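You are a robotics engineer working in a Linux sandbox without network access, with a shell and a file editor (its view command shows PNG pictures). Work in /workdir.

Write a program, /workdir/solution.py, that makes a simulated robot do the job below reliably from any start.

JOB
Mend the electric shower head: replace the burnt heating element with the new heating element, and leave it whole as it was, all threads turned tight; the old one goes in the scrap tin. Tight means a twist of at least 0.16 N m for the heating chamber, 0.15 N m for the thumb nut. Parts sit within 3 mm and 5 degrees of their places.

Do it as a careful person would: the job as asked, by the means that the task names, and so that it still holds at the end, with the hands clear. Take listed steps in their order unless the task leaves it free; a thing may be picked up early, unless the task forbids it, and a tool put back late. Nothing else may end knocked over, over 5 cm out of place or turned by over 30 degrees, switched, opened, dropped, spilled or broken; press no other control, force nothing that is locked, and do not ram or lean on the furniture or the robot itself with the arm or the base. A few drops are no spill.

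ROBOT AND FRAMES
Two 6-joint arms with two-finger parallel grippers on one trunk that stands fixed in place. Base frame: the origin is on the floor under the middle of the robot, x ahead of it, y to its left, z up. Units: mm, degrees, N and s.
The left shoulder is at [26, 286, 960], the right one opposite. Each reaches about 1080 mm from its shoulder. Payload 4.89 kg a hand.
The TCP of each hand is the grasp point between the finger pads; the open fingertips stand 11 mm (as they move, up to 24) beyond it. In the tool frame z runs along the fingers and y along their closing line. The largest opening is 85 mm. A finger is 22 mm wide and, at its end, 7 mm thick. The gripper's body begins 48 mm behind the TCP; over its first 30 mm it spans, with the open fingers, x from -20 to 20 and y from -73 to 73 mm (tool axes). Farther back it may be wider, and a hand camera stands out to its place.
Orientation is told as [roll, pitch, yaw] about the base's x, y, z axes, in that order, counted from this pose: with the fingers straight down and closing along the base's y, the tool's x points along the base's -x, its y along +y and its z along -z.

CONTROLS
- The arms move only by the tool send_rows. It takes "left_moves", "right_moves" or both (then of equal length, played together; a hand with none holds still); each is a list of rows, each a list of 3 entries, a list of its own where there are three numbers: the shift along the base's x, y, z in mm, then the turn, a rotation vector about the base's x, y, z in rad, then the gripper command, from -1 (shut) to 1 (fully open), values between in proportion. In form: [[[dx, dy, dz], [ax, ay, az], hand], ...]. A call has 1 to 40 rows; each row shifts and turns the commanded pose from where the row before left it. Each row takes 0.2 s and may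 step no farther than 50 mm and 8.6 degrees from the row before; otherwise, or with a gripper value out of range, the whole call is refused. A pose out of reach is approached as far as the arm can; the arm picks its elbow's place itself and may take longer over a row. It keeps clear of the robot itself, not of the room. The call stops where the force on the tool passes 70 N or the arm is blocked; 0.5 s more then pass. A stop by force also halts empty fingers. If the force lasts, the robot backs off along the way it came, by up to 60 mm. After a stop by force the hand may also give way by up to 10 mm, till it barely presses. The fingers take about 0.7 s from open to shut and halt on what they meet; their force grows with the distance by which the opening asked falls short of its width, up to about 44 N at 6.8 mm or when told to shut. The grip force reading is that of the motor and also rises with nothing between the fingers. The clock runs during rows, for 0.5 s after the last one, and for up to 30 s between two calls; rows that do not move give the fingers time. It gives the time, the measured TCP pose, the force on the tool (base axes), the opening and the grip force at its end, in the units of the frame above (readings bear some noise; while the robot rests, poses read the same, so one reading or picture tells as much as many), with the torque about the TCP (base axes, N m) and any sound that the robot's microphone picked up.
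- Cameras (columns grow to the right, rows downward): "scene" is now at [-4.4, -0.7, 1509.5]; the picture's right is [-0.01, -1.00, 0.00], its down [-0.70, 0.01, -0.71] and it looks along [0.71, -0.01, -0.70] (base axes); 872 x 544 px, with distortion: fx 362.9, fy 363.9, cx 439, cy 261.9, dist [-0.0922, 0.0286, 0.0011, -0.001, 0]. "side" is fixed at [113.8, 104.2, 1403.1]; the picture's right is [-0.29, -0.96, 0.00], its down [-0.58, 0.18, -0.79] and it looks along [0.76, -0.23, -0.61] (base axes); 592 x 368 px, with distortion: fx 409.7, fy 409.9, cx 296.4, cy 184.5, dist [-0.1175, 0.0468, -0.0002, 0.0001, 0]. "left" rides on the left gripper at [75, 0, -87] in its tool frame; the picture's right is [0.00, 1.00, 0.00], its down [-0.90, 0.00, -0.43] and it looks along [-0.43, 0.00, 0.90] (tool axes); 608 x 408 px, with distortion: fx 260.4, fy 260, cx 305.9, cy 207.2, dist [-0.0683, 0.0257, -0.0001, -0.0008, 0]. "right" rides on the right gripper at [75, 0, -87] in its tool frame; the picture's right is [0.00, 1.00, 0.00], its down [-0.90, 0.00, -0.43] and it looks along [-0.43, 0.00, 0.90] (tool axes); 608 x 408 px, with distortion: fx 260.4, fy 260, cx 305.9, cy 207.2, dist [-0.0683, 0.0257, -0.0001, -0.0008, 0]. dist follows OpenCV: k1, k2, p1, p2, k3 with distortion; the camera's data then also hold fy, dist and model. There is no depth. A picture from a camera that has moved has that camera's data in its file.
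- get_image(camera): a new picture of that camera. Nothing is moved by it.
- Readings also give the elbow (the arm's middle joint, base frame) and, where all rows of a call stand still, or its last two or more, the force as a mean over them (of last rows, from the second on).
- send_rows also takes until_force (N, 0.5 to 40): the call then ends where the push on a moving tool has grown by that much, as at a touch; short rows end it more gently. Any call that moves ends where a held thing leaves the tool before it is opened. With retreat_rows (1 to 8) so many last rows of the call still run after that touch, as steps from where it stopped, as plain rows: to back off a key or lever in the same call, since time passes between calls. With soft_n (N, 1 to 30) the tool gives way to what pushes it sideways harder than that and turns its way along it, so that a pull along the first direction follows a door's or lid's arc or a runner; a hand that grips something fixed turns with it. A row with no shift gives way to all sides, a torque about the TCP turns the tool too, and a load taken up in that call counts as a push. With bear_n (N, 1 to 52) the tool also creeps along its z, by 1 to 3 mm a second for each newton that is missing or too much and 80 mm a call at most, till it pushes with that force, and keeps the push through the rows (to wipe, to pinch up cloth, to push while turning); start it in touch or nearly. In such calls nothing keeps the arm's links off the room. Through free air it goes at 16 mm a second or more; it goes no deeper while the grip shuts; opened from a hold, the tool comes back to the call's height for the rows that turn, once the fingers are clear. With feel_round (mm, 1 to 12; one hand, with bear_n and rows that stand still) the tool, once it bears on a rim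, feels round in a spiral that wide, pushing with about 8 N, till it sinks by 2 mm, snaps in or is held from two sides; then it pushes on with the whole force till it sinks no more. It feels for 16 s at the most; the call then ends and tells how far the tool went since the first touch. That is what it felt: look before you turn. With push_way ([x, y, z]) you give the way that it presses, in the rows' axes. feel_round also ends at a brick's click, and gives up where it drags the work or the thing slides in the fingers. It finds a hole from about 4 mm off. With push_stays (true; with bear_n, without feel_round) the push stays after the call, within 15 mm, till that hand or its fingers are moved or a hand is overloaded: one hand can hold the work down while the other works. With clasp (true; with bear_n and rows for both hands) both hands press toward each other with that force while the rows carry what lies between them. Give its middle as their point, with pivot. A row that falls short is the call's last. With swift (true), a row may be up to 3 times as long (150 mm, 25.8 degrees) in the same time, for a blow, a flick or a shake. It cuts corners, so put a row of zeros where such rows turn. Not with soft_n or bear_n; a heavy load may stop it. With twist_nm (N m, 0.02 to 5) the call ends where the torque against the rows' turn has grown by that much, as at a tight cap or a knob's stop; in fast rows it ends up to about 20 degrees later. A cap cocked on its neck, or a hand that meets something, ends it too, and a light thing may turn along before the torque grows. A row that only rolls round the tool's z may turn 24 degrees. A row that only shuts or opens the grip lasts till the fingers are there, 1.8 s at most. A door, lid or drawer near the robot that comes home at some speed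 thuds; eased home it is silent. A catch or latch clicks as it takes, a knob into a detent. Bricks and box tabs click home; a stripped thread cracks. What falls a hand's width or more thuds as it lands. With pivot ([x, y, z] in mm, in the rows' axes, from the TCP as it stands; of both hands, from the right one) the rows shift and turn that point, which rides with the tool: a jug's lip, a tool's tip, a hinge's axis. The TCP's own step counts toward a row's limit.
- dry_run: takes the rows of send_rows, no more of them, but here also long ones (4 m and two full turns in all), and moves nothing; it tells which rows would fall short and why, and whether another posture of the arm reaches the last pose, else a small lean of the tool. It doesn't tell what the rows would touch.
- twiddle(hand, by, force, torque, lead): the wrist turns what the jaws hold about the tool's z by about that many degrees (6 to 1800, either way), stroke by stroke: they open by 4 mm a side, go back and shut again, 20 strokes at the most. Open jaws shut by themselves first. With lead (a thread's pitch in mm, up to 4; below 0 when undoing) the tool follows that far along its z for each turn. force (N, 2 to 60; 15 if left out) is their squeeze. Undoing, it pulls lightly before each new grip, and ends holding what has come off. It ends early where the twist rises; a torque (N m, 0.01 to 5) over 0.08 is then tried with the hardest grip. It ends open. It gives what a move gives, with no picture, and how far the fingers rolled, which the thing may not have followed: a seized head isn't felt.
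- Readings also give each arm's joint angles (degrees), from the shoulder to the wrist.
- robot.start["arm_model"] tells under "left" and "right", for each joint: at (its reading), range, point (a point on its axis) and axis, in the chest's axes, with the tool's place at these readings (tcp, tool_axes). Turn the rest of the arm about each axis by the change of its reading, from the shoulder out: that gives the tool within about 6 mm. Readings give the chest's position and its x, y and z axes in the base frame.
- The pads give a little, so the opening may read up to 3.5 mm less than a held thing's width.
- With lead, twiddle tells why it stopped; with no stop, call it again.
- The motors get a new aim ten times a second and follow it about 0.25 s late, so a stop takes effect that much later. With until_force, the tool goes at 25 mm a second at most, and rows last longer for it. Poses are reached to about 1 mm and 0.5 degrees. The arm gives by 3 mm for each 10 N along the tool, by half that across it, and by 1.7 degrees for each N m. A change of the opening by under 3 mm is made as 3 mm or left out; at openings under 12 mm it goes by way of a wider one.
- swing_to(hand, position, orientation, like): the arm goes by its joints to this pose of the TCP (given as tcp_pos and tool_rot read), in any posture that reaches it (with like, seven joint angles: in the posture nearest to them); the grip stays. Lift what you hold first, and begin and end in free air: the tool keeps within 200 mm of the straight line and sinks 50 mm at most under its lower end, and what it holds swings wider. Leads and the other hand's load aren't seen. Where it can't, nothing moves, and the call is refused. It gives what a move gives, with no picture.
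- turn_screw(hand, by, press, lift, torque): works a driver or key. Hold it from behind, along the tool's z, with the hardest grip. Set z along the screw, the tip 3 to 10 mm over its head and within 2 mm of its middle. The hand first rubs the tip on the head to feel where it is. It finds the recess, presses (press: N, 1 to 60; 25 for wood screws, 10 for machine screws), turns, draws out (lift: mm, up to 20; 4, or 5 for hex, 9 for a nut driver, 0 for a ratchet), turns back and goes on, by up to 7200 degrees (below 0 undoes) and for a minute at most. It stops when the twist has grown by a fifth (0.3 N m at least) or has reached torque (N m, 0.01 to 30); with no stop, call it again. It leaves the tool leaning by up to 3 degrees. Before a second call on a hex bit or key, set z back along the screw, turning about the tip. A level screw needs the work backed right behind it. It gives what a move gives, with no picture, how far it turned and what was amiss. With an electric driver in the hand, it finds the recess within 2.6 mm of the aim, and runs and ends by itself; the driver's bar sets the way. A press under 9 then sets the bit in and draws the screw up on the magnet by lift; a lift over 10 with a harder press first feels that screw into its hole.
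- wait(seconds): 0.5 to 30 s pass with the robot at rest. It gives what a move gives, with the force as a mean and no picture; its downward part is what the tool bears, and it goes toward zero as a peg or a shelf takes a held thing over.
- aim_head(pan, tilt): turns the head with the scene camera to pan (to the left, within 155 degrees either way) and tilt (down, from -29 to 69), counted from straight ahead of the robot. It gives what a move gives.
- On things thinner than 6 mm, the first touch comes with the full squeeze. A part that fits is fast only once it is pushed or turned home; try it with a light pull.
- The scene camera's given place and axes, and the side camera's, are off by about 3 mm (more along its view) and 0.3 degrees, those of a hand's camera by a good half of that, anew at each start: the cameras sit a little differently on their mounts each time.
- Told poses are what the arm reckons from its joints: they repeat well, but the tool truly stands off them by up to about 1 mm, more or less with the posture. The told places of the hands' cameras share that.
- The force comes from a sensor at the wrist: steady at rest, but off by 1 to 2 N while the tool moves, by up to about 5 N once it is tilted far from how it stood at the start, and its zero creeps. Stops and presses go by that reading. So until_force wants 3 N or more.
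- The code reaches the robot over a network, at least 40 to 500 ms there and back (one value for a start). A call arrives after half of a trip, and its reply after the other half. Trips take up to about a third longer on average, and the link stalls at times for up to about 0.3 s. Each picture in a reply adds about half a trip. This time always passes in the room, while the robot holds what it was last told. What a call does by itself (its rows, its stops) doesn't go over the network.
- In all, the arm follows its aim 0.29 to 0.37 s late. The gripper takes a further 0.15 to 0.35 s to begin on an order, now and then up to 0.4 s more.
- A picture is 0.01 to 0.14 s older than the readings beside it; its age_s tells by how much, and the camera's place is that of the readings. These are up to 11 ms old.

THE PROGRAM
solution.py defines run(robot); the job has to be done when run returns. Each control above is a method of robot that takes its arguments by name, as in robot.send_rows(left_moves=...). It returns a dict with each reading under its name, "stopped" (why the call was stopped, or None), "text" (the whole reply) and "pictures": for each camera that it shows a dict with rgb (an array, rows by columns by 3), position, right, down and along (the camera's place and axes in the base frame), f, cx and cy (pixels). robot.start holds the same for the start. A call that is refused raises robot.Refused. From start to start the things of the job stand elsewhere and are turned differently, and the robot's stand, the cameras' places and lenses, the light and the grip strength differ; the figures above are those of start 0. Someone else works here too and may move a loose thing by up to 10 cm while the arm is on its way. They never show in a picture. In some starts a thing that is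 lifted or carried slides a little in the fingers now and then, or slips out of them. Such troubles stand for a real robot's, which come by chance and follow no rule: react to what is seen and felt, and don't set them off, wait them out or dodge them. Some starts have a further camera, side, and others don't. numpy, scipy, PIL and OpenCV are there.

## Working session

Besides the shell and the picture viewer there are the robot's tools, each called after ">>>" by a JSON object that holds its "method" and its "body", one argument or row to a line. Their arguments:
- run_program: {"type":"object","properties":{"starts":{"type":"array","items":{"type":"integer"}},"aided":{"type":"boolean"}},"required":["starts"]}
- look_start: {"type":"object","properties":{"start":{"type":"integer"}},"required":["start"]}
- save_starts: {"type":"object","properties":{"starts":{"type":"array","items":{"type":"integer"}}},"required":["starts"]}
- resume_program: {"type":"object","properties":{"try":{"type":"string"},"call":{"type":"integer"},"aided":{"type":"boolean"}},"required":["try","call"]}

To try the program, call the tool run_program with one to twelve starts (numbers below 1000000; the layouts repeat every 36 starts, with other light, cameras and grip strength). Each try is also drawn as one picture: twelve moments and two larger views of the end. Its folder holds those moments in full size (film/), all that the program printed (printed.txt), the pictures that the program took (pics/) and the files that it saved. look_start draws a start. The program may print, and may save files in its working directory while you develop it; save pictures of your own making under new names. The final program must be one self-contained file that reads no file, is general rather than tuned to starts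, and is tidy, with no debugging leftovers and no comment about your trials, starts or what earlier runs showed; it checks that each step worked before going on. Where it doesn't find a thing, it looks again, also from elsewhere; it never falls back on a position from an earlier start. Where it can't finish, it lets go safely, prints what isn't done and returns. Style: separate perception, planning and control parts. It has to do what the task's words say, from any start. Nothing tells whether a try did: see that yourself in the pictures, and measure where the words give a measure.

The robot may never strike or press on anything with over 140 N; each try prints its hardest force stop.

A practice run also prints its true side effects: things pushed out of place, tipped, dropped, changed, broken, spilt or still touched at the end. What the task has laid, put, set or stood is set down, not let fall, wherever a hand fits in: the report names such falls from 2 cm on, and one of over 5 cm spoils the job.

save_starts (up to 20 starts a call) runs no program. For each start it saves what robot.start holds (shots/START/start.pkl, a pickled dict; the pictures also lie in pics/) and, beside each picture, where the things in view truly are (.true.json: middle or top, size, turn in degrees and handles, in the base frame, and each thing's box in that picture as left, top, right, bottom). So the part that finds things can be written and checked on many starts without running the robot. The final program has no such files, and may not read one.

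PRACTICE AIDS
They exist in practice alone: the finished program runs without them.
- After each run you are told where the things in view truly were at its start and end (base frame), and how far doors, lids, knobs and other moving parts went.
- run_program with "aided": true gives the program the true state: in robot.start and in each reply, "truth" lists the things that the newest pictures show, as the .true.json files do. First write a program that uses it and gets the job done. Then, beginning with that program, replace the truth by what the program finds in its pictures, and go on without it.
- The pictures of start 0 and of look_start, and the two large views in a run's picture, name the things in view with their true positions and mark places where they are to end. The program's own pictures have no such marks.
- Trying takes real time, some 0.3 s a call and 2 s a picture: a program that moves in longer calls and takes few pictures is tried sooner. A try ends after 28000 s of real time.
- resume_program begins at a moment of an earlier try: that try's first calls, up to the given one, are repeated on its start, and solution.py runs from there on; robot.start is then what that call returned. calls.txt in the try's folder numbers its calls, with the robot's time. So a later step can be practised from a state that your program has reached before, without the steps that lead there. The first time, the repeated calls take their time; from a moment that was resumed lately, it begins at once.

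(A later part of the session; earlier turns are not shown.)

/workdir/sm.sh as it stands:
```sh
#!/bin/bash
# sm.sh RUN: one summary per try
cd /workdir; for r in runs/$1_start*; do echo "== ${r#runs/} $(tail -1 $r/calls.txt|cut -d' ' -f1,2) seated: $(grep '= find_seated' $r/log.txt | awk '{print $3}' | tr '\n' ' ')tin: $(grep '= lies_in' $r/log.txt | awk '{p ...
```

>>> {"method": "run_program", "body": {
  "starts": [600,601,602,603,604,605,606,607,608,609,610,611]
}}

```text
start 600: the program ran to its end; ended at 856 s after 372 calls; force stops 0; side effects: none; picture: runs/034_start600/film.png
truly, at the start (base frame, mm): shower body middle [799.0, -192.0, 765.0], turned -113.0 degrees; spray face middle [793.0, -207.0, 814.0], turned -113.0 degrees; seal ring middle [793.0, -207.0, 842.0], turned -113.0 degrees; new heating element middle [661.0, 74.0, 775.0], turned -72.0 degrees; thumb nut middle [793.0, -207.0, 853.0], turned -113.0 degrees; scrap tin top [1022.0, -264.0, 744.0], turned -47.0 degrees; spares block middle [661.0, 74.0, 750.0], turned -72.0 degrees
truly, at the end (base frame, mm): shower body middle [800.0, -193.0, 765.0], turned -113.0 degrees; spray face middle [794.0, -207.0, 814.0], turned -122.0 degrees; seal ring middle [794.0, -207.0, 842.0], turned -128.0 degrees; new heating element middle [794.0, -208.0, 780.0], turned -112.0 degrees; heating chamber middle [794.0, -208.0, 804.0], turned -26.0 degrees; thumb nut middle [794.0, -208.0, 853.0], turned 13.0 degrees; burnt heating element middle [1018.0, -265.0, 757.0], turned 114.0 degrees; scrap tin top [1022.0, -264.0, 744.0], turned -47.0 degrees; scrap tin middle [1022.0, -264.0, 756.0], turned -47.0 degrees; woven napkin middle [605.0, 425.0, 768.0], its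 own corners [[661.0, 440.0, 765.0], [562.0, 417.0, 740.0], [618.0, 342.0, 740.0], [703.0, 456.0, 740.0]], 23% lying open; spares block middle [661.0, 74.0, 750.0], turned -72.0 degrees; leaflet middle [1029.0, 82.0, 873.0], turned -50.0 degrees

start 601: the program ran to its end; ended at 842 s after 374 calls; force stops 0; side effects: none; picture: runs/034_start601/film.png
truly, at the start (base frame, mm): shower body middle [831.0, -59.0, 765.0], turned -24.0 degrees; spray face middle [846.0, -65.0, 814.0], turned -24.0 degrees; new heating element middle [609.0, 121.0, 775.0], turned -64.0 degrees; thumb nut middle [846.0, -65.0, 853.0], turned -24.0 degrees; scrap tin top [1013.0, -226.0, 744.0], turned -81.0 degrees; spares block middle [609.0, 121.0, 750.0], turned -64.0 degrees; woven napkin middle [570.0, 460.0, 768.0], its own corners [[625.0, 475.0, 765.0], [527.0, 453.0, 740.0], [583.0, 377.0, 740.0], [668.0, 491.0, 740.0]], 23% lying open
truly, at the end (base frame, mm): shower body middle [829.0, -61.0, 765.0], turned -25.0 degrees; spray face middle [844.0, -68.0, 814.0], turned -35.0 degrees; seal ring middle [843.0, -68.0, 842.0], turned -38.0 degrees; new heating element middle [844.0, -68.0, 780.0], turned -25.0 degrees; heating chamber middle [844.0, -68.0, 804.0], turned -11.0 degrees; thumb nut middle [844.0, -68.0, 853.0], turned 127.0 degrees; burnt heating element middle [1003.0, -233.0, 757.0], turned 107.0 degrees; scrap tin top [1012.0, -226.0, 744.0], turned -81.0 degrees; leaflet middle [990.0, 124.0, 873.0], turned -32.0 degrees; scrap tin middle [1012.0, -226.0, 756.0], turned -81.0 degrees; woven napkin middle [570.0, 460.0, 768.0], its own corners [[625.0, 475.0, 765.0], [527.0, 453.0, 740.0], [583.0, 377.0, 740.0], [668.0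, 491.0, 740.0]], 23% lying open; spares block middle [609.0, 121.0, 750.0], turned -64.0 degrees

start 602: the program ran to its end; ended at 795 s after 374 calls; force stops 0; side effects: none; picture: runs/034_start602/film.png
truly, at the start (base frame, mm): shower body middle [802.0, -57.0, 765.0], turned -32.0 degrees; spray face middle [816.0, -66.0, 814.0], turned -32.0 degrees; new heating element middle [613.0, 113.0, 775.0], turned -62.0 degrees; thumb nut middle [816.0, -66.0, 853.0], turned -32.0 degrees; scrap tin top [998.0, -216.0, 744.0], turned -31.0 degrees; spares block middle [613.0, 113.0, 750.0], turned -62.0 degrees
truly, at the end (base frame, mm): shower body middle [802.0, -57.0, 765.0], turned -33.0 degrees; spray face middle [816.0, -66.0, 814.0], turned -43.0 degrees; new heating element middle [816.0, -66.0, 780.0], turned -31.0 degrees; heating chamber middle [816.0, -66.0, 804.0], turned -24.0 degrees; thumb nut middle [816.0, -66.0, 853.0], turned -91.0 degrees; burnt heating element middle [964.0, -192.0, 756.0], turned -38.0 degrees; scrap tin top [997.0, -216.0, 744.0], turned -31.0 degrees; leaflet middle [974.0, 123.0, 873.0], turned -46.0 degrees; scrap tin middle [997.0, -216.0, 756.0], turned -31.0 degrees; woven napkin middle [570.0, 460.0, 768.0], its own corners [[625.0, 475.0, 765.0], [527.0, 453.0, 740.0], [583.0, 377.0, 740.0], [668.0, 491.0, 740.0]], 23% lying open; spares block middle [613.0, 113.0, 750.0], turned -62.0 degrees

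start 603: the program ran to its end; ended at 787 s after 384 calls; force stops 0; side effects: none; picture: runs/034_start603/film.png
truly, at the start (base frame, mm): shower body middle [466.0, -571.0, 765.0], turned -108.0 degrees; spray face middle [461.0, -586.0, 814.0], turned -108.0 degrees; seal ring middle [461.0, -586.0, 842.0], turned -108.0 degrees; new heating element middle [531.0, -252.0, 775.0], turned -73.0 degrees; thumb nut middle [461.0, -586.0, 853.0], turned -108.0 degrees; scrap tin top [526.0, -771.0, 744.0], turned -95.0 degrees; scrap tin middle [526.0, -771.0, 756.0], turned -95.0 degrees; spares block middle [531.0, -252.0, 750.0], turned -73.0 degrees; woven napkin middle [728.0, 23.0, 768.0], its own corners [[778.0, -6.0, 765.0], [693.0, 48.0, 740.0], [679.0, -45.0, 740.0], [819.0, -24.0, 740.0]], 23% lying open
truly, at the end (base frame, mm): shower body middle [464.0, -569.0, 765.0], turned -109.0 degrees; spray face middle [459.0, -585.0, 814.0], turned -107.0 degrees; seal ring middle [459.0, -585.0, 842.0], turned -119.0 degrees; new heating element middle [459.0, -585.0, 780.0], turned -110.0 degrees; heating chamber middle [459.0, -585.0, 804.0], turned -9.0 degrees; thumb nut middle [459.0, -585.0, 853.0], turned 132.0 degrees; burnt heating element middle [531.0, -730.0, 756.0], turned -102.0 degrees; scrap tin top [525.0, -771.0, 744.0], turned -95.0 degrees; scrap tin middle [525.0, -771.0, 756.0], turned -95.0 degrees; leaflet middle [808.0, -494.0, 873.0], turned -88.0 degrees; spares block middle [531.0, -252.0, 750.0], turned -73.0 degrees

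start 604: the program ran to its end; ended at 862 s after 405 calls; force stops 0; side effects: none; picture: runs/034_start604/film.png
truly, at the start (base frame, mm): shower body middle [809.0, -125.0, 765.0], turned 13.0 degrees; spray face middle [825.0, -121.0, 814.0], turned 13.0 degrees; seal ring middle [825.0, -121.0, 842.0], turned 13.0 degrees; new heating element middle [613.0, 120.0, 775.0], turned -49.0 degrees; thumb nut middle [825.0, -121.0, 853.0], turned 13.0 degrees; scrap tin top [985.0, -223.0, 744.0], turned -64.0 degrees; spares block middle [613.0, 120.0, 750.0], turned -49.0 degrees; woven napkin middle [570.0, 460.0, 768.0], its own corners [[625.0, 475.0, 765.0], [527.0, 453.0, 740.0], [583.0, 377.0, 740.0], [668.0, 491.0, 740.0]], 23% lying open; leaflet middle [998.0, 146.0, 873.0], turned -59.0 degrees
truly, at the end (base frame, mm): shower body middle [810.0, -128.0, 765.0], turned 13.0 degrees; spray face middle [826.0, -124.0, 814.0], turned 3.0 degrees; seal ring middle [826.0, -124.0, 842.0], turned -1.0 degrees; new heating element middle [826.0, -125.0, 780.0], turned -164.0 degrees; heating chamber middle [826.0, -125.0, 804.0], turned -139.0 degrees; thumb nut middle [826.0, -125.0, 853.0], turned 78.0 degrees; burnt heating element middle [962.0, -186.0, 756.0], turned 114.0 degrees; scrap tin top [985.0, -224.0, 744.0], turned -64.0 degrees; scrap tin middle [985.0, -224.0, 756.0], turned -64.0 degrees; woven napkin middle [570.0, 460.0, 768.0], its own corners [[625.0, 475.0, 765.0], [527.0, 453.0, 740.0], [583.0, 377.0, 740.0], [668.0, 491.0, 740.0]], 23% lying open; leaflet middle [998.0, 146.0, 873.0], turned -59.0 degrees; spares block middle [613.0, 120.0, 750.0], turned -49.0 degrees
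[278] Setback: the sieve disc was not where it had been.

start 605: the program ran to its end; ended at 764 s after 374 calls; force stops 0; side effects: none; picture: runs/034_start605/film.png
truly, at the start (base frame, mm): shower body middle [755.0, -11.0, 765.0], turned -23.0 degrees; spray face middle [770.0, -17.0, 814.0], turned -23.0 degrees; seal ring middle [770.0, -17.0, 842.0], turned -23.0 degrees; new heating element middle [614.0, 132.0, 775.0], turned -41.0 degrees; thumb nut middle [770.0, -17.0, 853.0], turned -23.0 degrees; scrap tin top [991.0, -247.0, 744.0], turned -32.0 degrees; spares block middle [614.0, 132.0, 750.0], turned -41.0 degrees; woven napkin middle [570.0, 460.0, 768.0], its own corners [[625.0, 475.0, 765.0], [527.0, 453.0, 740.0], [583.0, 377.0, 740.0], [668.0, 491.0, 740.0]], 23% lying open
truly, at the end (base frame, mm): shower body middle [754.0, -12.0, 765.0], turned -24.0 degrees; spray face middle [770.0, -18.0, 814.0], turned -34.0 degrees; seal ring middle [769.0, -19.0, 842.0], turned -39.0 degrees; new heating element middle [769.0, -19.0, 780.0], turned -21.0 degrees; heating chamber middle [769.0, -19.0, 804.0], turned -100.0 degrees; thumb nut middle [769.0, -19.0, 853.0], turned 113.0 degrees; burnt heating element middle [969.0, -229.0, 757.0], turned -35.0 degrees; scrap tin top [991.0, -247.0, 744.0], turned -32.0 degrees; leaflet middle [969.0, 142.0, 873.0], turned -48.0 degrees; spares block middle [614.0, 131.0, 750.0], turned -41.0 degrees; woven napkin middle [570.0, 460.0, 768.0], its own corners [[625.0, 475.0, 765.0], [527.0, 453.0, 740.0], [583.0, 377.0, 740.0], [668.0, 491.0, 740.0]], 23% lying open; scrap tin middle [991.0, -247.0, 756.0], turned -32.0 degrees

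start 606: the program ran to its end; ended at 735 s after 390 calls; force stops 0; side effects: none; picture: runs/034_start606/film.png
truly, at the start (base frame, mm): shower body middle [808.0, -61.0, 765.0], turned -73.0 degrees; spray face middle [813.0, -77.0, 814.0], turned -73.0 degrees; seal ring middle [813.0, -77.0, 842.0], turned -73.0 degrees; new heating element middle [624.0, 128.0, 775.0], turned -47.0 degrees; thumb nut middle [813.0, -77.0, 853.0], turned -73.0 degrees; scrap tin top [995.0, -234.0, 744.0], turned -34.0 degrees; spares block middle [624.0, 128.0, 750.0], turned -47.0 degrees
truly, at the end (base frame, mm): shower body middle [807.0, -61.0, 765.0], turned -73.0 degrees; spray face middle [812.0, -76.0, 814.0], turned 21.0 degrees; seal ring middle [811.0, -76.0, 842.0], turned -88.0 degrees; new heating element middle [812.0, -76.0, 780.0], turned -72.0 degrees; heating chamber middle [812.0, -76.0, 804.0], turned 68.0 degrees; thumb nut middle [812.0, -76.0, 853.0], turned 40.0 degrees; burnt heating element middle [981.0, -237.0, 757.0], turned 62.0 degrees; scrap tin top [995.0, -234.0, 744.0], turned -34.0 degrees; leaflet middle [997.0, 134.0, 873.0], turned -51.0 degrees; scrap tin middle [995.0, -234.0, 756.0], turned -34.0 degrees; woven napkin middle [570.0, 460.0, 768.0], its own corners [[625.0, 475.0, 765.0], [527.0, 453.0, 740.0], [583.0, 377.0, 740.0], [668.0, 491.0, 740.0]], 23% lying open; spares block middle [624.0, 128.0, 750.0], turned -47.0 degrees
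[288] Setback: the spray face was not where it had been.

start 607: the program ran to its end; ended at 828 s after 406 calls; force stops 0; side effects: none; picture: runs/034_start607/film.png
truly, at the start (base frame, mm): shower body middle [852.0, -167.0, 765.0], turned -29.0 degrees; spray face middle [867.0, -175.0, 814.0], turned -29.0 degrees; seal ring middle [867.0, -175.0, 842.0], turned -29.0 degrees; new heating element middle [653.0, 3.0, 775.0], turned -35.0 degrees; thumb nut middle [867.0, -175.0, 853.0], turned -29.0 degrees; scrap tin top [1034.0, -317.0, 744.0], turned -13.0 degrees; spares block middle [653.0, 3.0, 750.0], turned -35.0 degrees; scrap tin middle [1034.0, -317.0, 756.0], turned -13.0 degrees; woven napkin middle [605.0, 354.0, 768.0], its own corners [[661.0, 369.0, 765.0], [562.0, 347.0, 740.0], [618.0, 271.0, 740.0], [703.0, 385.0, 740.0]], 23% lying open
truly, at the end (base frame, mm): shower body middle [852.0, -168.0, 765.0], turned -29.0 degrees; spray face middle [866.0, -176.0, 814.0], turned -38.0 degrees; seal ring middle [866.0, -176.0, 842.0], turned -42.0 degrees; new heating element middle [866.0, -176.0, 780.0], turned -28.0 degrees; heating chamber middle [866.0, -176.0, 804.0], turned -111.0 degrees; thumb nut middle [866.0, -176.0, 853.0], turned 106.0 degrees; burnt heating element middle [1018.0, -312.0, 757.0], turned 80.0 degrees; scrap tin top [1034.0, -317.0, 744.0], turned -13.0 degrees; leaflet middle [1011.0, 37.0, 873.0], turned -57.0 degrees; scrap tin middle [1034.0, -317.0, 756.0], turned -13.0 degrees; spares block middle [653.0, 3.0, 750.0], turned -35.0 degrees; woven napkin middle [605.0, 354.0, 768.0], its own corners [[661.0, 369.0, 765.0], [562.0, 347.0, 740.0], [618.0, 271.0, 740.0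], [703.0, 385.0, 740.0]], 23% lying open
[275] Setback: the sieve disc was not where it had been.

start 608: the program ran to its end; ended at 750 s after 375 calls; force stops 0; side effects: none; picture: runs/034_start608/film.png
truly, at the start (base frame, mm): shower body middle [702.0, -72.0, 765.0], turned 21.0 degrees; spray face middle [718.0, -66.0, 814.0], turned 21.0 degrees; seal ring middle [718.0, -66.0, 842.0], turned 21.0 degrees; new heating element middle [610.0, 106.0, 775.0], turned -60.0 degrees; thumb nut middle [718.0, -66.0, 853.0], turned 21.0 degrees; scrap tin top [1007.0, -222.0, 744.0], turned -72.0 degrees; spares block middle [610.0, 106.0, 750.0], turned -60.0 degrees; woven napkin middle [570.0, 460.0, 768.0], its own corners [[625.0, 475.0, 765.0], [527.0, 453.0, 740.0], [583.0, 377.0, 740.0], [668.0, 491.0, 740.0]], 23% lying open
truly, at the end (base frame, mm): shower body middle [703.0, -72.0, 765.0], turned 21.0 degrees; spray face middle [719.0, -66.0, 814.0], turned 10.0 degrees; seal ring middle [718.0, -66.0, 842.0], turned 8.0 degrees; new heating element middle [718.0, -66.0, 780.0], turned -161.0 degrees; heating chamber middle [718.0, -66.0, 804.0], turned -162.0 degrees; thumb nut middle [718.0, -66.0, 853.0], turned 163.0 degrees; burnt heating element middle [984.0, -198.0, 756.0], turned -60.0 degrees; scrap tin top [1007.0, -223.0, 744.0], turned -72.0 degrees; spares block middle [610.0, 107.0, 750.0], turned -60.0 degrees; woven napkin middle [570.0, 460.0, 768.0], its own corners [[625.0, 475.0, 765.0], [527.0, 453.0, 740.0], [583.0, 377.0, 740.0], [668.0, 491.0, 740.0]], 23% lying open; leaflet middle [970.0, 134.0, 873.0], turned -57.0 degrees; scrap tin middle [1007.0, -223.0, 756.0], turned -72.0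 degrees

start 609: the program ran to its end; ended at 757 s after 398 calls; force stops 0; side effects: none; picture: runs/034_start609/film.png
truly, at the start (base frame, mm): shower body middle [782.0, -92.0, 765.0], turned 8.0 degrees; spray face middle [798.0, -90.0, 814.0], turned 8.0 degrees; seal ring middle [798.0, -90.0, 842.0], turned 8.0 degrees; new heating element middle [590.0, 192.0, 775.0], turned -54.0 degrees; thumb nut middle [798.0, -90.0, 853.0], turned 8.0 degrees; scrap tin top [1021.0, -158.0, 744.0], turned -53.0 degrees; spares block middle [590.0, 192.0, 750.0], turned -54.0 degrees; woven napkin middle [570.0, 531.0, 768.0], its own corners [[625.0, 546.0, 765.0], [527.0, 523.0, 740.0], [583.0, 448.0, 740.0], [668.0, 562.0, 740.0]], 23% lying open
truly, at the end (base frame, mm): shower body middle [781.0, -93.0, 765.0], turned 8.0 degrees; spray face middle [797.0, -91.0, 814.0], turned -161.0 degrees; seal ring middle [797.0, -91.0, 842.0], turned 1.0 degrees; new heating element middle [797.0, -91.0, 780.0], turned 9.0 degrees; heating chamber middle [797.0, -91.0, 804.0], turned -80.0 degrees; thumb nut middle [797.0, -91.0, 853.0], turned 133.0 degrees; burnt heating element middle [1001.0, -135.0, 757.0], turned 126.0 degrees; scrap tin top [1021.0, -159.0, 744.0], turned -53.0 degrees; scrap tin middle [1021.0, -159.0, 756.0], turned -53.0 degrees; woven napkin middle [570.0, 531.0, 768.0], its own corners [[625.0, 546.0, 765.0], [527.0, 523.0, 740.0], [583.0, 448.0, 740.0], [668.0, 562.0, 740.0]], 23% lying open; leaflet middle [1001.0, 205.0, 873.0], turned -48.0 degrees; spares block middle [590.0, 191.0, 750.0], turned -54.0 degrees
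[279] Setback: what the right hand held has slipped out.

start 610: the program ran to its end; ended at 813 s after 391 calls; force stops 0; side effects: none; picture: runs/034_start610/film.png
truly, at the start (base frame, mm): shower body middle [476.0, -541.0, 765.0], turned -98.0 degrees; spray face middle [474.0, -557.0, 814.0], turned -98.0 degrees; seal ring middle [474.0, -557.0, 842.0], turned -98.0 degrees; new heating element middle [583.0, -247.0, 775.0], turned -75.0 degrees; thumb nut middle [474.0, -557.0, 853.0], turned -98.0 degrees; scrap tin top [586.0, -776.0, 744.0], turned -123.0 degrees; woven napkin middle [778.0, 23.0, 768.0], its own corners [[828.0, -6.0, 765.0], [743.0, 48.0, 740.0], [729.0, -45.0, 740.0], [869.0, -24.0, 740.0]], 23% lying open; spares block middle [583.0, -247.0, 750.0], turned -75.0 degrees
truly, at the end (base frame, mm): shower body middle [477.0, -542.0, 765.0], turned -98.0 degrees; spray face middle [474.0, -558.0, 814.0], turned -107.0 degrees; seal ring middle [474.0, -559.0, 842.0], turned -126.0 degrees; new heating element middle [475.0, -558.0, 780.0], turned -97.0 degrees; heating chamber middle [475.0, -558.0, 804.0], turned 4.0 degrees; thumb nut middle [475.0, -558.0, 853.0], turned -152.0 degrees; burnt heating element middle [573.0, -781.0, 757.0], turned 57.0 degrees; scrap tin top [586.0, -776.0, 744.0], turned -123.0 degrees; scrap tin middle [586.0, -776.0, 756.0], turned -123.0 degrees; spares block middle [583.0, -247.0, 750.0], turned -75.0 degrees; leaflet middle [859.0, -496.0, 873.0], turned -99.0 degrees
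[318] Setback: the thumb nut was not where it had been.

start 611: the program ran to its end; ended at 905 s after 388 calls; force stops 0; side effects: none; picture: runs/034_start611/film.png
truly, at the start (base frame, mm): shower body middle [767.0, -216.0, 765.0], turned -102.0 degrees; spray face middle [764.0, -232.0, 814.0], turned -102.0 degrees; seal ring middle [764.0, -232.0, 842.0], turned -102.0 degrees; new heating element middle [647.0, 29.0, 775.0], turned -19.0 degrees; thumb nut middle [764.0, -232.0, 853.0], turned -102.0 degrees; scrap tin top [1024.0, -343.0, 744.0], turned -48.0 degrees; spares block middle [647.0, 29.0, 750.0], turned -19.0 degrees; woven napkin middle [605.0, 354.0, 768.0], its own corners [[661.0, 369.0, 765.0], [562.0, 347.0, 740.0], [618.0, 271.0, 740.0], [703.0, 385.0, 740.0]], 23% lying open
truly, at the end (base frame, mm): shower body middle [766.0, -215.0, 765.0], turned -103.0 degrees; spray face middle [762.0, -231.0, 814.0], turned -35.0 degrees; seal ring middle [762.0, -231.0, 842.0], turned -118.0 degrees; new heating element middle [762.0, -231.0, 780.0], turned -106.0 degrees; heating chamber middle [762.0, -231.0, 804.0], turned -147.0 degrees; thumb nut middle [762.0, -231.0, 853.0], turned 84.0 degrees; burnt heating element middle [998.0, -327.0, 757.0], turned -49.0 degrees; scrap tin top [1024.0, -344.0, 744.0], turned -48.0 degrees; woven napkin middle [605.0, 354.0, 768.0], its own corners [[661.0, 369.0, 765.0], [562.0, 347.0, 740.0], [618.0, 271.0, 740.0], [703.0, 385.0, 740.0]], 23% lying open; scrap tin middle [1024.0, -344.0, 756.0], turned -48.0 degrees; spares block middle [647.0, 29.0, 750.0], turned -20.0 degrees; leaflet middle [1015.0, 40.0, 873.0], turned -54.0 degrees
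[263] Setback: the sieve disc was not where it had been.
[284] Setback: what the right hand held has slipped out.
```

```bash
cd /workdir; ./sm.sh 034; cat /tmp/fz0.out; cat ctx.sh
```

```text
== 034_start600 372 855.9 seated: 0.8 0.0 0.6 0.3 0.0 -1.1 tin: T None:  wind 3 pecks 6 nut T0.27 n9; chamber T0.29 n4;  pop,snap, 0say 0stop
== 034_start601 374 842.2 seated: -0.3 -0.1 1.6 0.3 0.5 -0.4 tin: T None:  wind 0 pecks 7 nut T0.24 n10; chamber T0.27 n4;  pop,snap, 0say 0stop
== 034_start602 374 794.7 seated: 0.6 -0.1 1.2 -0.2 -1.0 -1.7 tin: T None: near, wind 3 pecks 6 nut T0.26 n10; chamber T0.25 n3;  pop,snap, 0say 0stop
== 034_start603 384 787.1 seated: 0.4 1.2 0.3 0.2 -0.1 -0.8 tin: T None:  wind 0 pecks 6 nut T0.21 n12; chamber T0.28 n4;  pop,snap, 0say 0stop
== 034_start604 405 861.7 seated: 0.4 -0.8 0.7 0.1 0.4 1.0 tin: T None: near, wind 9 pecks 6 nut T0.23 n12; chamber T0.28 n4;  pop,snap, 1say 0stop
== 034_start605 374 764.3 seated: 0.6 0.2 1.5 0.5 1.3 -0.4 tin: T None:  wind 0 pecks 6 nut T0.26 n16; chamber T0.26 n4;  pop,snap, 0say 0stop
== 034_start606 390 734.6 seated: 0.1 0.4 0.4 0.5 0.8 -2.3 tin: T None: near, wind 0 pecks 6 nut T0.24 n12; chamber T0.27 n4;  pop,snap, 1say 0stop
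== 034_start607 406 827.9 seated: 0.6 0.5 1.2 0.3 -0.1 -0.1 tin: T None: near,part, wind 11 pecks 6 nut T0.31 n12; chamber T0.31 n4;  pop,snap, 1say 0stop
== 034_start608 375 750.0 seated: 0.3 -0.3 1.0 -0.1 0.3 -0.2 tin: T None:  wind 5 pecks 6 nut T0.24 n11; chamber T0.24 n3;  pop,snap, 0say 0stop
== 034_start609 398 756.8 seated: 0.4 -0.7 1.3 0.2 0.9 0.3 tin: T None:  wind 2 pecks 10 nut T0.30 n8; chamber T0.28 n4;  pop,snap,thudSTOPstoppedinrow, 1say 1stop
== 034_start610 391 812.5 seated: 1.1 -0.4 1.1 0.4 0.4 -0.4 tin: T None: near, wind 3 pecks 8 nut T0.30 n12; chamber T0.32 n4;  pop,snap, 1say 0stop
== 034_start611 388 904.5 seated: -0.3 0.6 0.9 0.4 0.5 -0.5 tin: T None: near, wind 3 pecks 6 nut T0.25 n8; chamber T0.26 n4;  pop,snap, 2say 1stop
      1 FAIL      94 ok         5 warn 
warn 26 L21 11s 1297 right has no free way. @face:take_off/rise
warn 50 L2 7s 1144 drew 1 mm 12 deg
warn 56 L8 9s 1156 right has no free way. @chamber:pick_up
warn 66 L18 6s 1162 drew 15 mm -0 deg
FAIL 80 L27 0s 121 Stopped: left cannot reach the shower head's pipe. @nut:take_off/over_head/shift_head/go
warn 98 L2 17s 1131 drew 21 mm 24 deg
#!/bin/bash
# ctx.sh RUN from to [width]
awk -v a=$2 -v b=$3 '/^ *[0-9]+ /{n=$1} n>=a && n<=b' /workdir/runs/$1/log.txt | grep -v -E '^(Traceback|  File|    [a-z~^]|During|Setback|Failure|Blocked|$)' | sed -E 's/ F\[[^]]*\] T[-0-9.]+//; s/ (true .*) \([0-9.]+s\)/ \1/' | cut -c1-${4:-200}
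```

View /workdir/runs/034_start611/film.png

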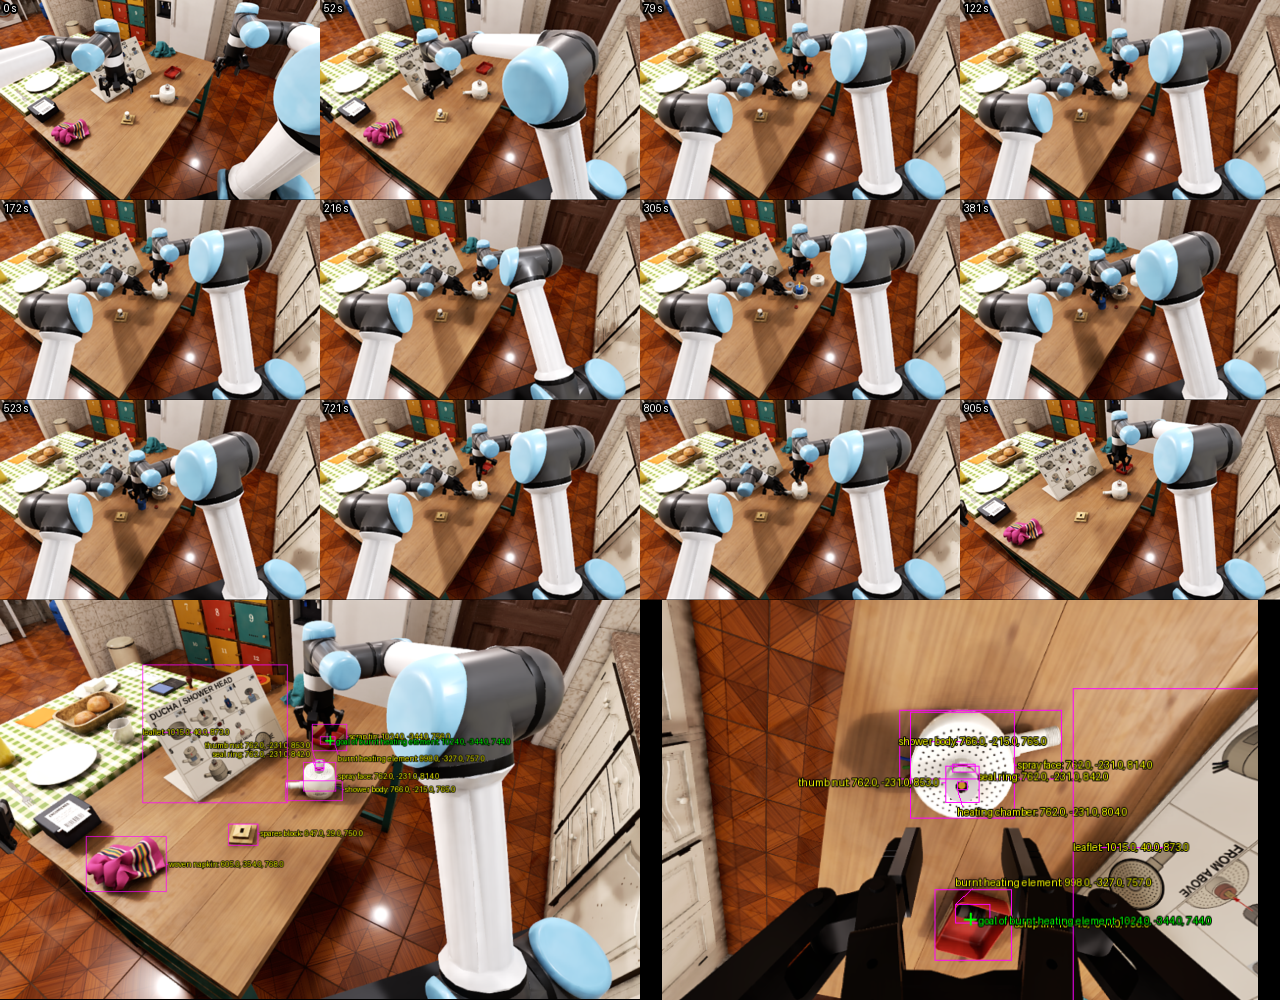

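```bash
cd /workdir && grep 'nut.*tighten' runs/034_start603/log.txt | cut -c1-170; echo; ./ctx.sh 034_start609 272 305 190; echo; ./ctx.sh 034_start611 278 296 190
```

```text
364 755 nut:put_on/screw_on/tighten R n4 w[0,0,-3] g0 > p[458.8,-584.6,872.8] y-53 F[0.2,0.4,0.3] T0.06 w24.8
365 756 nut:put_on/screw_on/tighten R n4 w[0,0,-3] g0 > p[458.9,-584.6,872.8] y-56 F[0.4,0.3,0.1] T0.04 w24.8
366 758 nut:put_on/screw_on/tighten R n4 w[0,0,-3] g0 > p[458.9,-584.6,872.8] y-59 F[0.3,0.0,0.0] T0.07 w24.8
367 759 nut:put_on/screw_on/tighten R n4 w[0,0,-3] g0 > p[458.9,-584.6,872.8] y-62 F[0.5,-0.2,0.1] T0.10 w24.8
368 761 nut:put_on/screw_on/tighten R n4 w[0,0,-3] g0 > p[458.8,-584.6,872.8] y-65 F[0.6,-0.1,0.1] T0.09 w24.8
369 762 nut:put_on/screw_on/tighten R n4 w[0,0,-3] g0 > p[458.8,-584.6,872.8] y-68 F[0.5,0.0,0.1] T0.10 w24.8
370 764 nut:put_on/screw_on/tighten R n4 w[0,0,-3] g0 > p[458.8,-584.6,872.8] y-71 F[0.3,-0.5,0.0] T0.14 w24.8
371 765 nut:put_on/screw_on/tighten R n4 w[0,0,-3] g0 > p[458.8,-584.6,872.8] y-74 F[0.0,0.0,0.2] T0.14 w24.8
372 767 nut:put_on/screw_on/tighten R n4 w[0,0,-3] g0 > p[458.5,-584.5,872.9] y-77 F[0.3,0.0,0.0] T0.14 w24.8
373 768 nut:put_on/screw_on/tighten R n4 w[0,0,-3] g0 > p[458.5,-584.5,872.9] y-80 F[0.5,0.0,-0.2] T0.15 w24.8
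374 770 nut:put_on/screw_on/tighten R n4 w[0,0,-3] g0 > p[458.4,-584.5,872.9] y-83 F[0.0,0.2,0.1] T0.19 w24.8
375 772 nut:put_on/screw_on/tighten R n4 w[0,0,-3] g0 > p[458.4,-584.5,872.9] y-85 F[-0.1,-0.1,0.1] T0.21 w24.8

272 PIC d044 right disc:put_on/leave_fitted/see_seated
    = find_seated 1.3 (0.0s)
273 526 face:pick_up R n2 g53 > p[797.2,-89.0,897.6] y130 w52.9
274 528 face:pick_up/over_part/hover R n10 d[97.0,-192.2,-58.0] g53 > p[894.0,-281.8,839.9] y130 w52.9
275 PIC d045 right face:pick_up/over_part/hover
    = find_near Spot(894.5,-282.1,-171.6) (0.0s)
276 531 face:pick_up/close_on R n8 d[0.7,-0.6,-37.5] g53 unti=8.0 > p[894.4,-282.0,801.7] y130 w52.9
277 533 face:pick_up/close_on R n2 g0 > p[894.4,-281.9,802.0] y130 w28.9
278 534 face:pick_up R n3 d[0.0,0.0,16.0] g0 > p[894.3,-281.8,818.0] y130 w28.9
279 536 face:put_on/over_head R n12 d[-97.7,192.7,115.5] g0 > p[873.0,-240.0,933.8] y130 w0.0 HEARD thud STOP stopped in row 7 (right hand): the held thing left the tool; the commanded pose 
SAY Setback: what the right hand held has slipped out.
280 538 get_clear R n2 g45 > p[873.0,-239.7,934.0] y130 w44.3
281 542 face:locate/seek_part/seek R n17 d[-29.3,-6.2,26.2] w[0,0,-117] g45 > p[842.6,-245.9,959.7] y12 w44.3
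282 PIC d046 right face:locate/seek_part/seek
    = find_part Spot(867.2,-304.1,0.3) (0.2s)
283 545 face:locate/seek_part/seek/find R n11 d[9.3,-31.5,0.0] w[0,0,-74] g45 > p[852.9,-276.6,959.1] y-62 w44.3
284 546 face:locate/seek_part/seek/find R n1 d[0.1,-1.1,0.9] g45 > p[852.7,-277.8,960.2] y-62 w44.3
285 PIC d047 right face:locate/seek_part/seek/find
    = find_part Spot(866.6,-304.1,0.2) (0.1s)
286 548 face:pick_up R n2 g53 > p[852.8,-277.8,960.2] y-62 w52.4
287 550 face:pick_up/over_part/hover R n9 d[13.6,-26.4,-120.0] w[0,0,30] g53 > p[866.5,-304.6,840.6] y-32 w52.4
288 PIC d048 right face:pick_up/over_part/hover
    = find_near Spot(866.2,-303.7,0.5) (0.0s)
289 553 face:pick_up/close_on R n8 d[-0.4,0.4,-37.5] g53 unti=8.0 > p[865.6,-304.5,802.9] y-32 w52.4
290 554 face:pick_up/close_on R n2 g0 > p[865.6,-304.4,802.9] y-32 w28.9
291 556 face:pick_up R n3 d[0.0,0.0,16.0] g0 > p[865.5,-304.2,818.7] y-32 w28.9
292 562 face:put_on/over_head R n28 d[-69.0,213.9,116.4] w[0,0,188] g0 > p[795.8,-90.9,935.1] y156 w28.9
293 563 face:put_on/over_head R n1 d[1.4,1.1,-0.2] g0 > p[797.0,-90.1,934.7] y156 w28.9
294 PIC d049 right face:put_on/over_head
    = find_held foot[-0.8,-0.1,63.1] (0.0s)
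    = find_near Spot(796.9,-90.0,-171.9) (0.0s)
295 564 face:put_on/lower_into_place R n3 g0 > p[797.1,-90.2,934.7] y156 w28.9
296 566 face:put_on/lower_into_place R n8 d[0.5,-0.7,-37.8] g0 unti=6.0 > p[798.3,-90.6,897.3] y156 w28.9
297 567 face:put_on/lower_into_place R n1 d[0.0,0.0,-5.0] g0 > p[797.4,-90.9,892.7] y156 w28.9
298 572 face:put_on/lower_into_place R n20 d[0.0,0.0,-48.0] g0 unti=4.0 > p[797.6,-90.5,853.7] y156 w28.9 TOUCH
299 573 face:put_on/leave_fitted/let_go R n2 g45 > p[797.6,-90.5,853.7] y156 w44.8
300 574 face:put_on/leave_fitted/let_go/rise R n3 d[0.0,0.0,44.3] g45 > p[798.1,-90.4,897.7] y156 w44.8
301 PIC d050 right face:put_on/leave_fitted/see_seated
    = find_seated 0.2 (0.0s)
302 576 ring:pick_up R n2 g47 > p[798.1,-90.4,897.7] y156 w48.1
303 579 ring:pick_up/over_part/hover R n9 d[48.2,-95.1,-98.0] g47 > p[845.5,-186.2,800.1] y156 w48.1
304 PIC d051 right ring:pick_up/over_part/hover
    = find_near Spot(844.1,-185.4,-171.7) (0.0s)
305 581 ring:pick_up/close_on R n7 d[-1.8,0.1,-33.6] g47 unti=8.0 > p[843.9,-185.8,766.6] y156 w48.1

278 651 face:pick_up R n2 g53 > p[762.4,-232.3,897.7] y50 w53.3
279 654 face:pick_up/over_part/hover R n10 d[96.5,-155.8,-58.0] g53 > p[858.8,-388.3,840.0] y50 w53.3
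280 PIC d048 right face:pick_up/over_part/hover
    = find_near Spot(858.9,-387.8,78.0) (0.0s)
281 657 face:pick_up/close_on R n8 d[-0.4,-0.2,-37.5] g53 unti=8.0 > p[858.7,-388.1,802.2] y50 w53.3
282 659 face:pick_up/close_on R n2 g0 > p[858.8,-388.2,802.2] y50 w28.4
283 661 face:pick_up R n3 d[0.0,0.0,16.0] g0 > p[858.8,-388.2,818.5] y50 w28.8
284 662 face:put_on/over_head R n11 d[-96.1,156.7,115.7] w[0,0,-1] g0 > p[858.8,-388.3,825.5] y50 w0.0 STOP stopped in row 1 (right hand): the held thing left the tool; the commanded pose is
SAY Setback: what the right hand held has slipped out.
285 664 get_clear R n2 g45 > p[858.8,-388.4,825.6] y50 w44.6
286 666 get_clear/rise R n6 d[0.0,0.0,88.5] g45 > p[858.6,-388.4,914.3] y50 w44.6
287 669 face:locate/seek_part/seek R n8 d[-30.2,-1.3,46.0] w[0,0,-48] g45 > p[828.4,-389.4,959.5] y2 w44.6
288 PIC d049 right face:locate/seek_part/seek
    = find_part Spot(865.9,-392.5,-0.4) (0.2s)
289 673 face:locate/seek_part/seek/find R n11 d[26.0,24.9,0.0] w[0,0,-70] g45 > p[854.0,-364.2,960.3] y-68 w44.6
290 PIC d050 right face:locate/seek_part/seek/find
    = find_part Spot(865.7,-393.0,-0.3) (0.1s)
291 675 face:pick_up R n2 g53 > p[854.4,-364.4,960.7] y-68 w52.9
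292 678 face:pick_up/over_part/hover R n9 d[11.0,-28.3,-120.0] w[0,0,30] g53 > p[865.4,-392.4,839.9] y-38 w52.9
293 PIC d051 right face:pick_up/over_part/hover
    = find_near Spot(865.4,-392.8,-0.6) (0.0s)
294 681 face:pick_up/close_on R n8 d[-0.3,0.1,-37.5] g53 unti=8.0 > p[865.6,-392.8,802.7] y-38 w52.9
295 683 face:pick_up/close_on R n2 g0 > p[865.7,-392.8,802.7] y-38 w28.8
296 685 face:pick_up R n3 d[0.0,0.0,16.0] g0 > p[865.9,-392.9,818.1] y-38 w28.8
```

```bash
cd /workdir && awk '$1>=340 && $1<=384' runs/034_start603/log.txt | grep -v PIC | sed -E 's/> p\[[^]]*\]//' | cut -c1-150; for r in runs/034_start60[0-9]; do grep 'regrip R n3 g' $r/log.txt | grep -o ' T-\?[0-9.]*' | tr -d '\nT'; echo; done
```

```text
340 690 nut:put_on/screw_on/regrip R n2 g39  y153 F[0.4,-0.1,0.1] T-0.01 w39.4
341 694 nut:put_on/screw_on/regrip R n16 w[0,0,332] g39  y125 F[0.4,0.1,0.1] T0.00 w39.4
342 696 nut:put_on/screw_on/regrip R n3 g39  y125 F[0.4,-0.1,0.1] T-0.01 w39.4
343 697 nut:put_on/screw_on/regrip/close_on R n1 d[-0.2,0.2,-2.4] g39 unti=8.0  y125 F[0.7,0.1,0.0] T0.00 w39.4
344 698 nut:put_on/screw_on/regrip/close_on R n2 g0  y125 F[0.8,0.2,0.5] T0.00 w25.8
345 705 nut:put_on/screw_on R n24 d[0.0,0.0,-1.2] w[0,0,-332] g0 twis=0.11  y154 F[0.5,0.8,-0.9] T-0.01 w25.8
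346 707 nut:put_on/screw_on/regrip R n2 g39  y154 F[0.5,0.1,-0.1] T-0.01 w39.4
347 711 nut:put_on/screw_on/regrip R n16 w[0,0,332] g39  y125 F[0.6,0.2,-0.1] T-0.01 w39.4
348 713 nut:put_on/screw_on/regrip R n3 g39  y125 F[0.4,0.1,-0.1] T-0.01 w39.4
349 714 nut:put_on/screw_on/regrip/close_on R n1 g39 unti=8.0  y125 F[0.2,0.1,-0.3] T-0.01 w39.4
350 715 nut:put_on/screw_on/regrip/close_on R n2 g0  y125 F[1.2,0.5,-0.1] T-0.01 w25.5
351 722 nut:put_on/screw_on R n24 d[0.0,0.0,-1.2] w[0,0,-332] g0 twis=0.11  y154 F[0.5,0.2,-1.4] T-0.02 w25.5
352 724 nut:put_on/screw_on/regrip R n2 g39  y154 F[0.4,0.1,0.3] T-0.01 w39.1
353 728 nut:put_on/screw_on/regrip R n16 w[0,0,332] g39  y125 F[0.4,0.0,-0.1] T0.00 w39.1
354 730 nut:put_on/screw_on/regrip R n3 g39  y125 F[0.1,0.1,0.2] T-0.01 w39.1
355 730 nut:put_on/screw_on/regrip/close_on R n1 d[0.3,0.3,-1.6] g39 unti=8.0  y125 F[0.4,-0.2,0.0] T0.00 w39.1
356 732 nut:put_on/screw_on/regrip/close_on R n2 g0  y125 F[0.8,0.2,0.5] T-0.01 w24.8
357 738 nut:put_on/screw_on R n24 d[0.0,0.0,-1.2] w[0,0,-332] g0 twis=0.11  y154 F[0.6,0.3,-1.1] T-0.02 w24.8
358 741 nut:put_on/screw_on/regrip R n2 g39  y154 F[0.3,0.2,0.0] T-0.02 w40.1
359 745 nut:put_on/screw_on/regrip R n16 w[0,0,332] g39  y125 F[0.4,0.1,-0.1] T-0.04 w40.1
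360 746 nut:put_on/screw_on/regrip R n3 g39  y125 F[0.5,0.2,-0.1] T-0.04 w40.1
361 747 nut:put_on/screw_on/regrip/close_on R n1 d[0.3,0.1,-1.3] g39 unti=8.0  y125 F[0.0,0.2,-0.2] T-0.02 w40.1
362 749 nut:put_on/screw_on/regrip/close_on R n2 g0  y125 F[0.5,0.2,-0.2] T-0.04 w25.5
363 753 nut:put_on/screw_on R n24 d[0.0,0.0,-1.2] w[0,0,-332] g0 twis=0.11  y-50 F[0.4,-1.1,0.2] T-0.11 w24.8 TWIST
364 755 nut:put_on/screw_on/tighten R n4 w[0,0,-3] g0  y-53 F[0.2,0.4,0.3] T0.06 w24.8
365 756 nut:put_on/screw_on/tighten R n4 w[0,0,-3] g0  y-56 F[0.4,0.3,0.1] T0.04 w24.8
366 758 nut:put_on/screw_on/tighten R n4 w[0,0,-3] g0  y-59 F[0.3,0.0,0.0] T0.07 w24.8
367 759 nut:put_on/screw_on/tighten R n4 w[0,0,-3] g0  y-62 F[0.5,-0.2,0.1] T0.10 w24.8
368 761 nut:put_on/screw_on/tighten R n4 w[0,0,-3] g0  y-65 F[0.6,-0.1,0.1] T0.09 w24.8
369 762 nut:put_on/screw_on/tighten R n4 w[0,0,-3] g0  y-68 F[0.5,0.0,0.1] T0.10 w24.8
370 764 nut:put_on/screw_on/tighten R n4 w[0,0,-3] g0  y-71 F[0.3,-0.5,0.0] T0.14 w24.8
371 765 nut:put_on/screw_on/tighten R n4 w[0,0,-3] g0  y-74 F[0.0,0.0,0.2] T0.14 w24.8
372 767 nut:put_on/screw_on/tighten R n4 w[0,0,-3] g0  y-77 F[0.3,0.0,0.0] T0.14 w24.8
373 768 nut:put_on/screw_on/tighten R n4 w[0,0,-3] g0  y-80 F[0.5,0.0,-0.2] T0.15 w24.8
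374 770 nut:put_on/screw_on/tighten R n4 w[0,0,-3] g0  y-83 F[0.0,0.2,0.1] T0.19 w24.8
375 772 nut:put_on/screw_on/tighten R n4 w[0,0,-3] g0  y-85 F[-0.1,-0.1,0.1] T0.21 w24.8
376 773 nut:put_on/leave_fitted/let_go R n2 g41  y-86 F[0.2,0.2,-0.1] T-0.01 w42.2
377 774 nut:put_on/leave_fitted/let_go/rise R n2 d[0.0,0.0,29.2] g41  y-86 F[0.4,-0.2,-0.1] T-0.02 w42.2
379 775 withdraw/get_clear/rise R n2 d[0.0,0.0,16.0] g41  y-86 F[0.2,0.1,-0.2] T-0.04 w42.2
380 777 withdraw/release_head L n2 g40  y-109 F[-1.3,-2.1,-2.3] T0.07 w40.1
381 780 withdraw/release_head L n10 d[21.7,63.3,120.2] g40  y-109 F[-1.6,-2.3,-2.6] T0.08 w40.1
382 785 withdraw/release_head/go_left L n22 d[-61.2,852.4,183.9] w[59,25,97] g40  y-0 F[0.3,0.1,-0.8] T0.00 w40.1
383 786 withdraw/release_head/go_left L n1 d[0.6,1.2,-0.5] g40  y-0 F[-0.1,-0.1,-0.4] T-0.01 w40.1
384 787 withdraw/rise R n3 d[0.0,0.0,42.0] g41  y-86 F[0.2,0.3,0.0] T-0.03 w42.2
 0.02 0.02 0.01 0.01 -0.01 0.00 0.00 0.00 0.01 0.01 0.02 0.03 0.02 0.03 0.03 0.02 0.01 0.02
 0.00 0.02 0.01 0.01 0.02 0.01 0.01 0.02 0.01 0.01 -0.01 0.00 -0.01 0.01 0.00 0.00 -0.02 -0.01
 -0.01 0.00 0.00 0.01 0.02 0.00 0.00 0.00 0.02 0.01 -0.01 -0.01 0.00 0.00 0.00 0.00 0.01 -0.01
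 -0.01 -0.04 -0.02 -0.01 -0.01 -0.01 -0.02 -0.01 -0.01 -0.02 0.00 -0.01 -0.02 -0.03 -0.01 -0.01 -0.01 -0.04
 0.00 0.02 0.00 0.00 0.02 0.02 0.01 0.00 0.00 0.00 0.01 -0.01 0.00 0.00 0.00 -0.02 0.00 -0.01
 -0.01 0.01 0.00 0.00 -0.01 0.00 -0.01 0.00 -0.01 -0.01 0.00 0.00 -0.03 -0.01 -0.01 0.01 0.00 0.00
 0.01 0.01 0.00 0.00 0.00 0.01 0.01 -0.01 0.00 0.02 0.00 0.00 -0.01 0.00 -0.01 0.00 -0.01 -0.01
 0.00 0.00 -0.01 -0.01 0.00 0.00 0.01 0.00 0.02 0.01 0.01 0.00 0.02 0.04 0.02 -0.01 0.00 0.01
 0.00 -0.01 0.01 -0.01 -0.01 -0.01 -0.02 0.00 -0.02 -0.02 -0.01 -0.02 -0.01 -0.01 -0.02 -0.03 -0.01 -0.02
 0.01 0.00 0.00 -0.01 0.01 -0.01 -0.01 0.00 -0.01 -0.01 -0.01 0.00 -0.01 -0.02 -0.01 0.00 -0.01 -0.01
```

```bash
cd /workdir && for r in runs/0*; do n=${r#runs/}; if [ -f $r/printed.txt ] && ! grep -q FAKE $r/printed.txt && ! grep -q 'FAKE [0-9]* {' $r/log.txt 2>/dev/null; then grep -h -E 'Setback|Stopped' $r/printed.txt | sed -E "s/^\[[0-9]+\] //" | cut -c1-90 | sort -u | sed "s/^/${n:0:3} /"; fi; done | awk '$1>=15{ $1=""; print }' | sort | uniq -c | sort -rn | head -50; ls runs | cut -c1-3 | uniq -c | tr '\n' ' '
```

```text
      8  Setback: what the right hand held has slipped out.
      6  Setback: the sieve disc was not where it had been.
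      4  Setback: the spray face was not where it had been.
      4  Setback: the seal ring was not where it had been.
      4  Setback: the right hand has no free way.
      3  Setback: the thumb nut was not where it had been.
      3  Setback('the right hand was stopped on its way')
      2  Stopped: the right hand has no free way. Not done: scrap the burnt heating element, plug i
      1  Stopped: the right hand has no free way. Not done: take off the thumb nut, take off the se
      1  Stopped: the right hand has no free way. Not done: put back the sieve disc, put back the s
      1  Stopped: the left hand cannot reach the shower head's pipe. Not done: take off the thumb n
      1  Setback: the thumb nut was too close to the head for the fingers.
      1  Setback: the shower head's pipe was not where it had been.
      1  Setback: the seal ring was not down on its seat.
      1  Setback: the fingers missed the sieve disc.
      1  Setback('the shower head was moved')
      1  Setback('the fingers missed the seal ring')
      1 003       1 004       1 005       1 006       1 007       1 008       1 009       1 010       1 011       1 012       1 013       4 014       1 015      12 016      12 020      12 021      12 022      12 023      12 024      12 025      12 026      12 027      12 028      10 029      12 030       1 031       1 032      12 033      12 034 
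```

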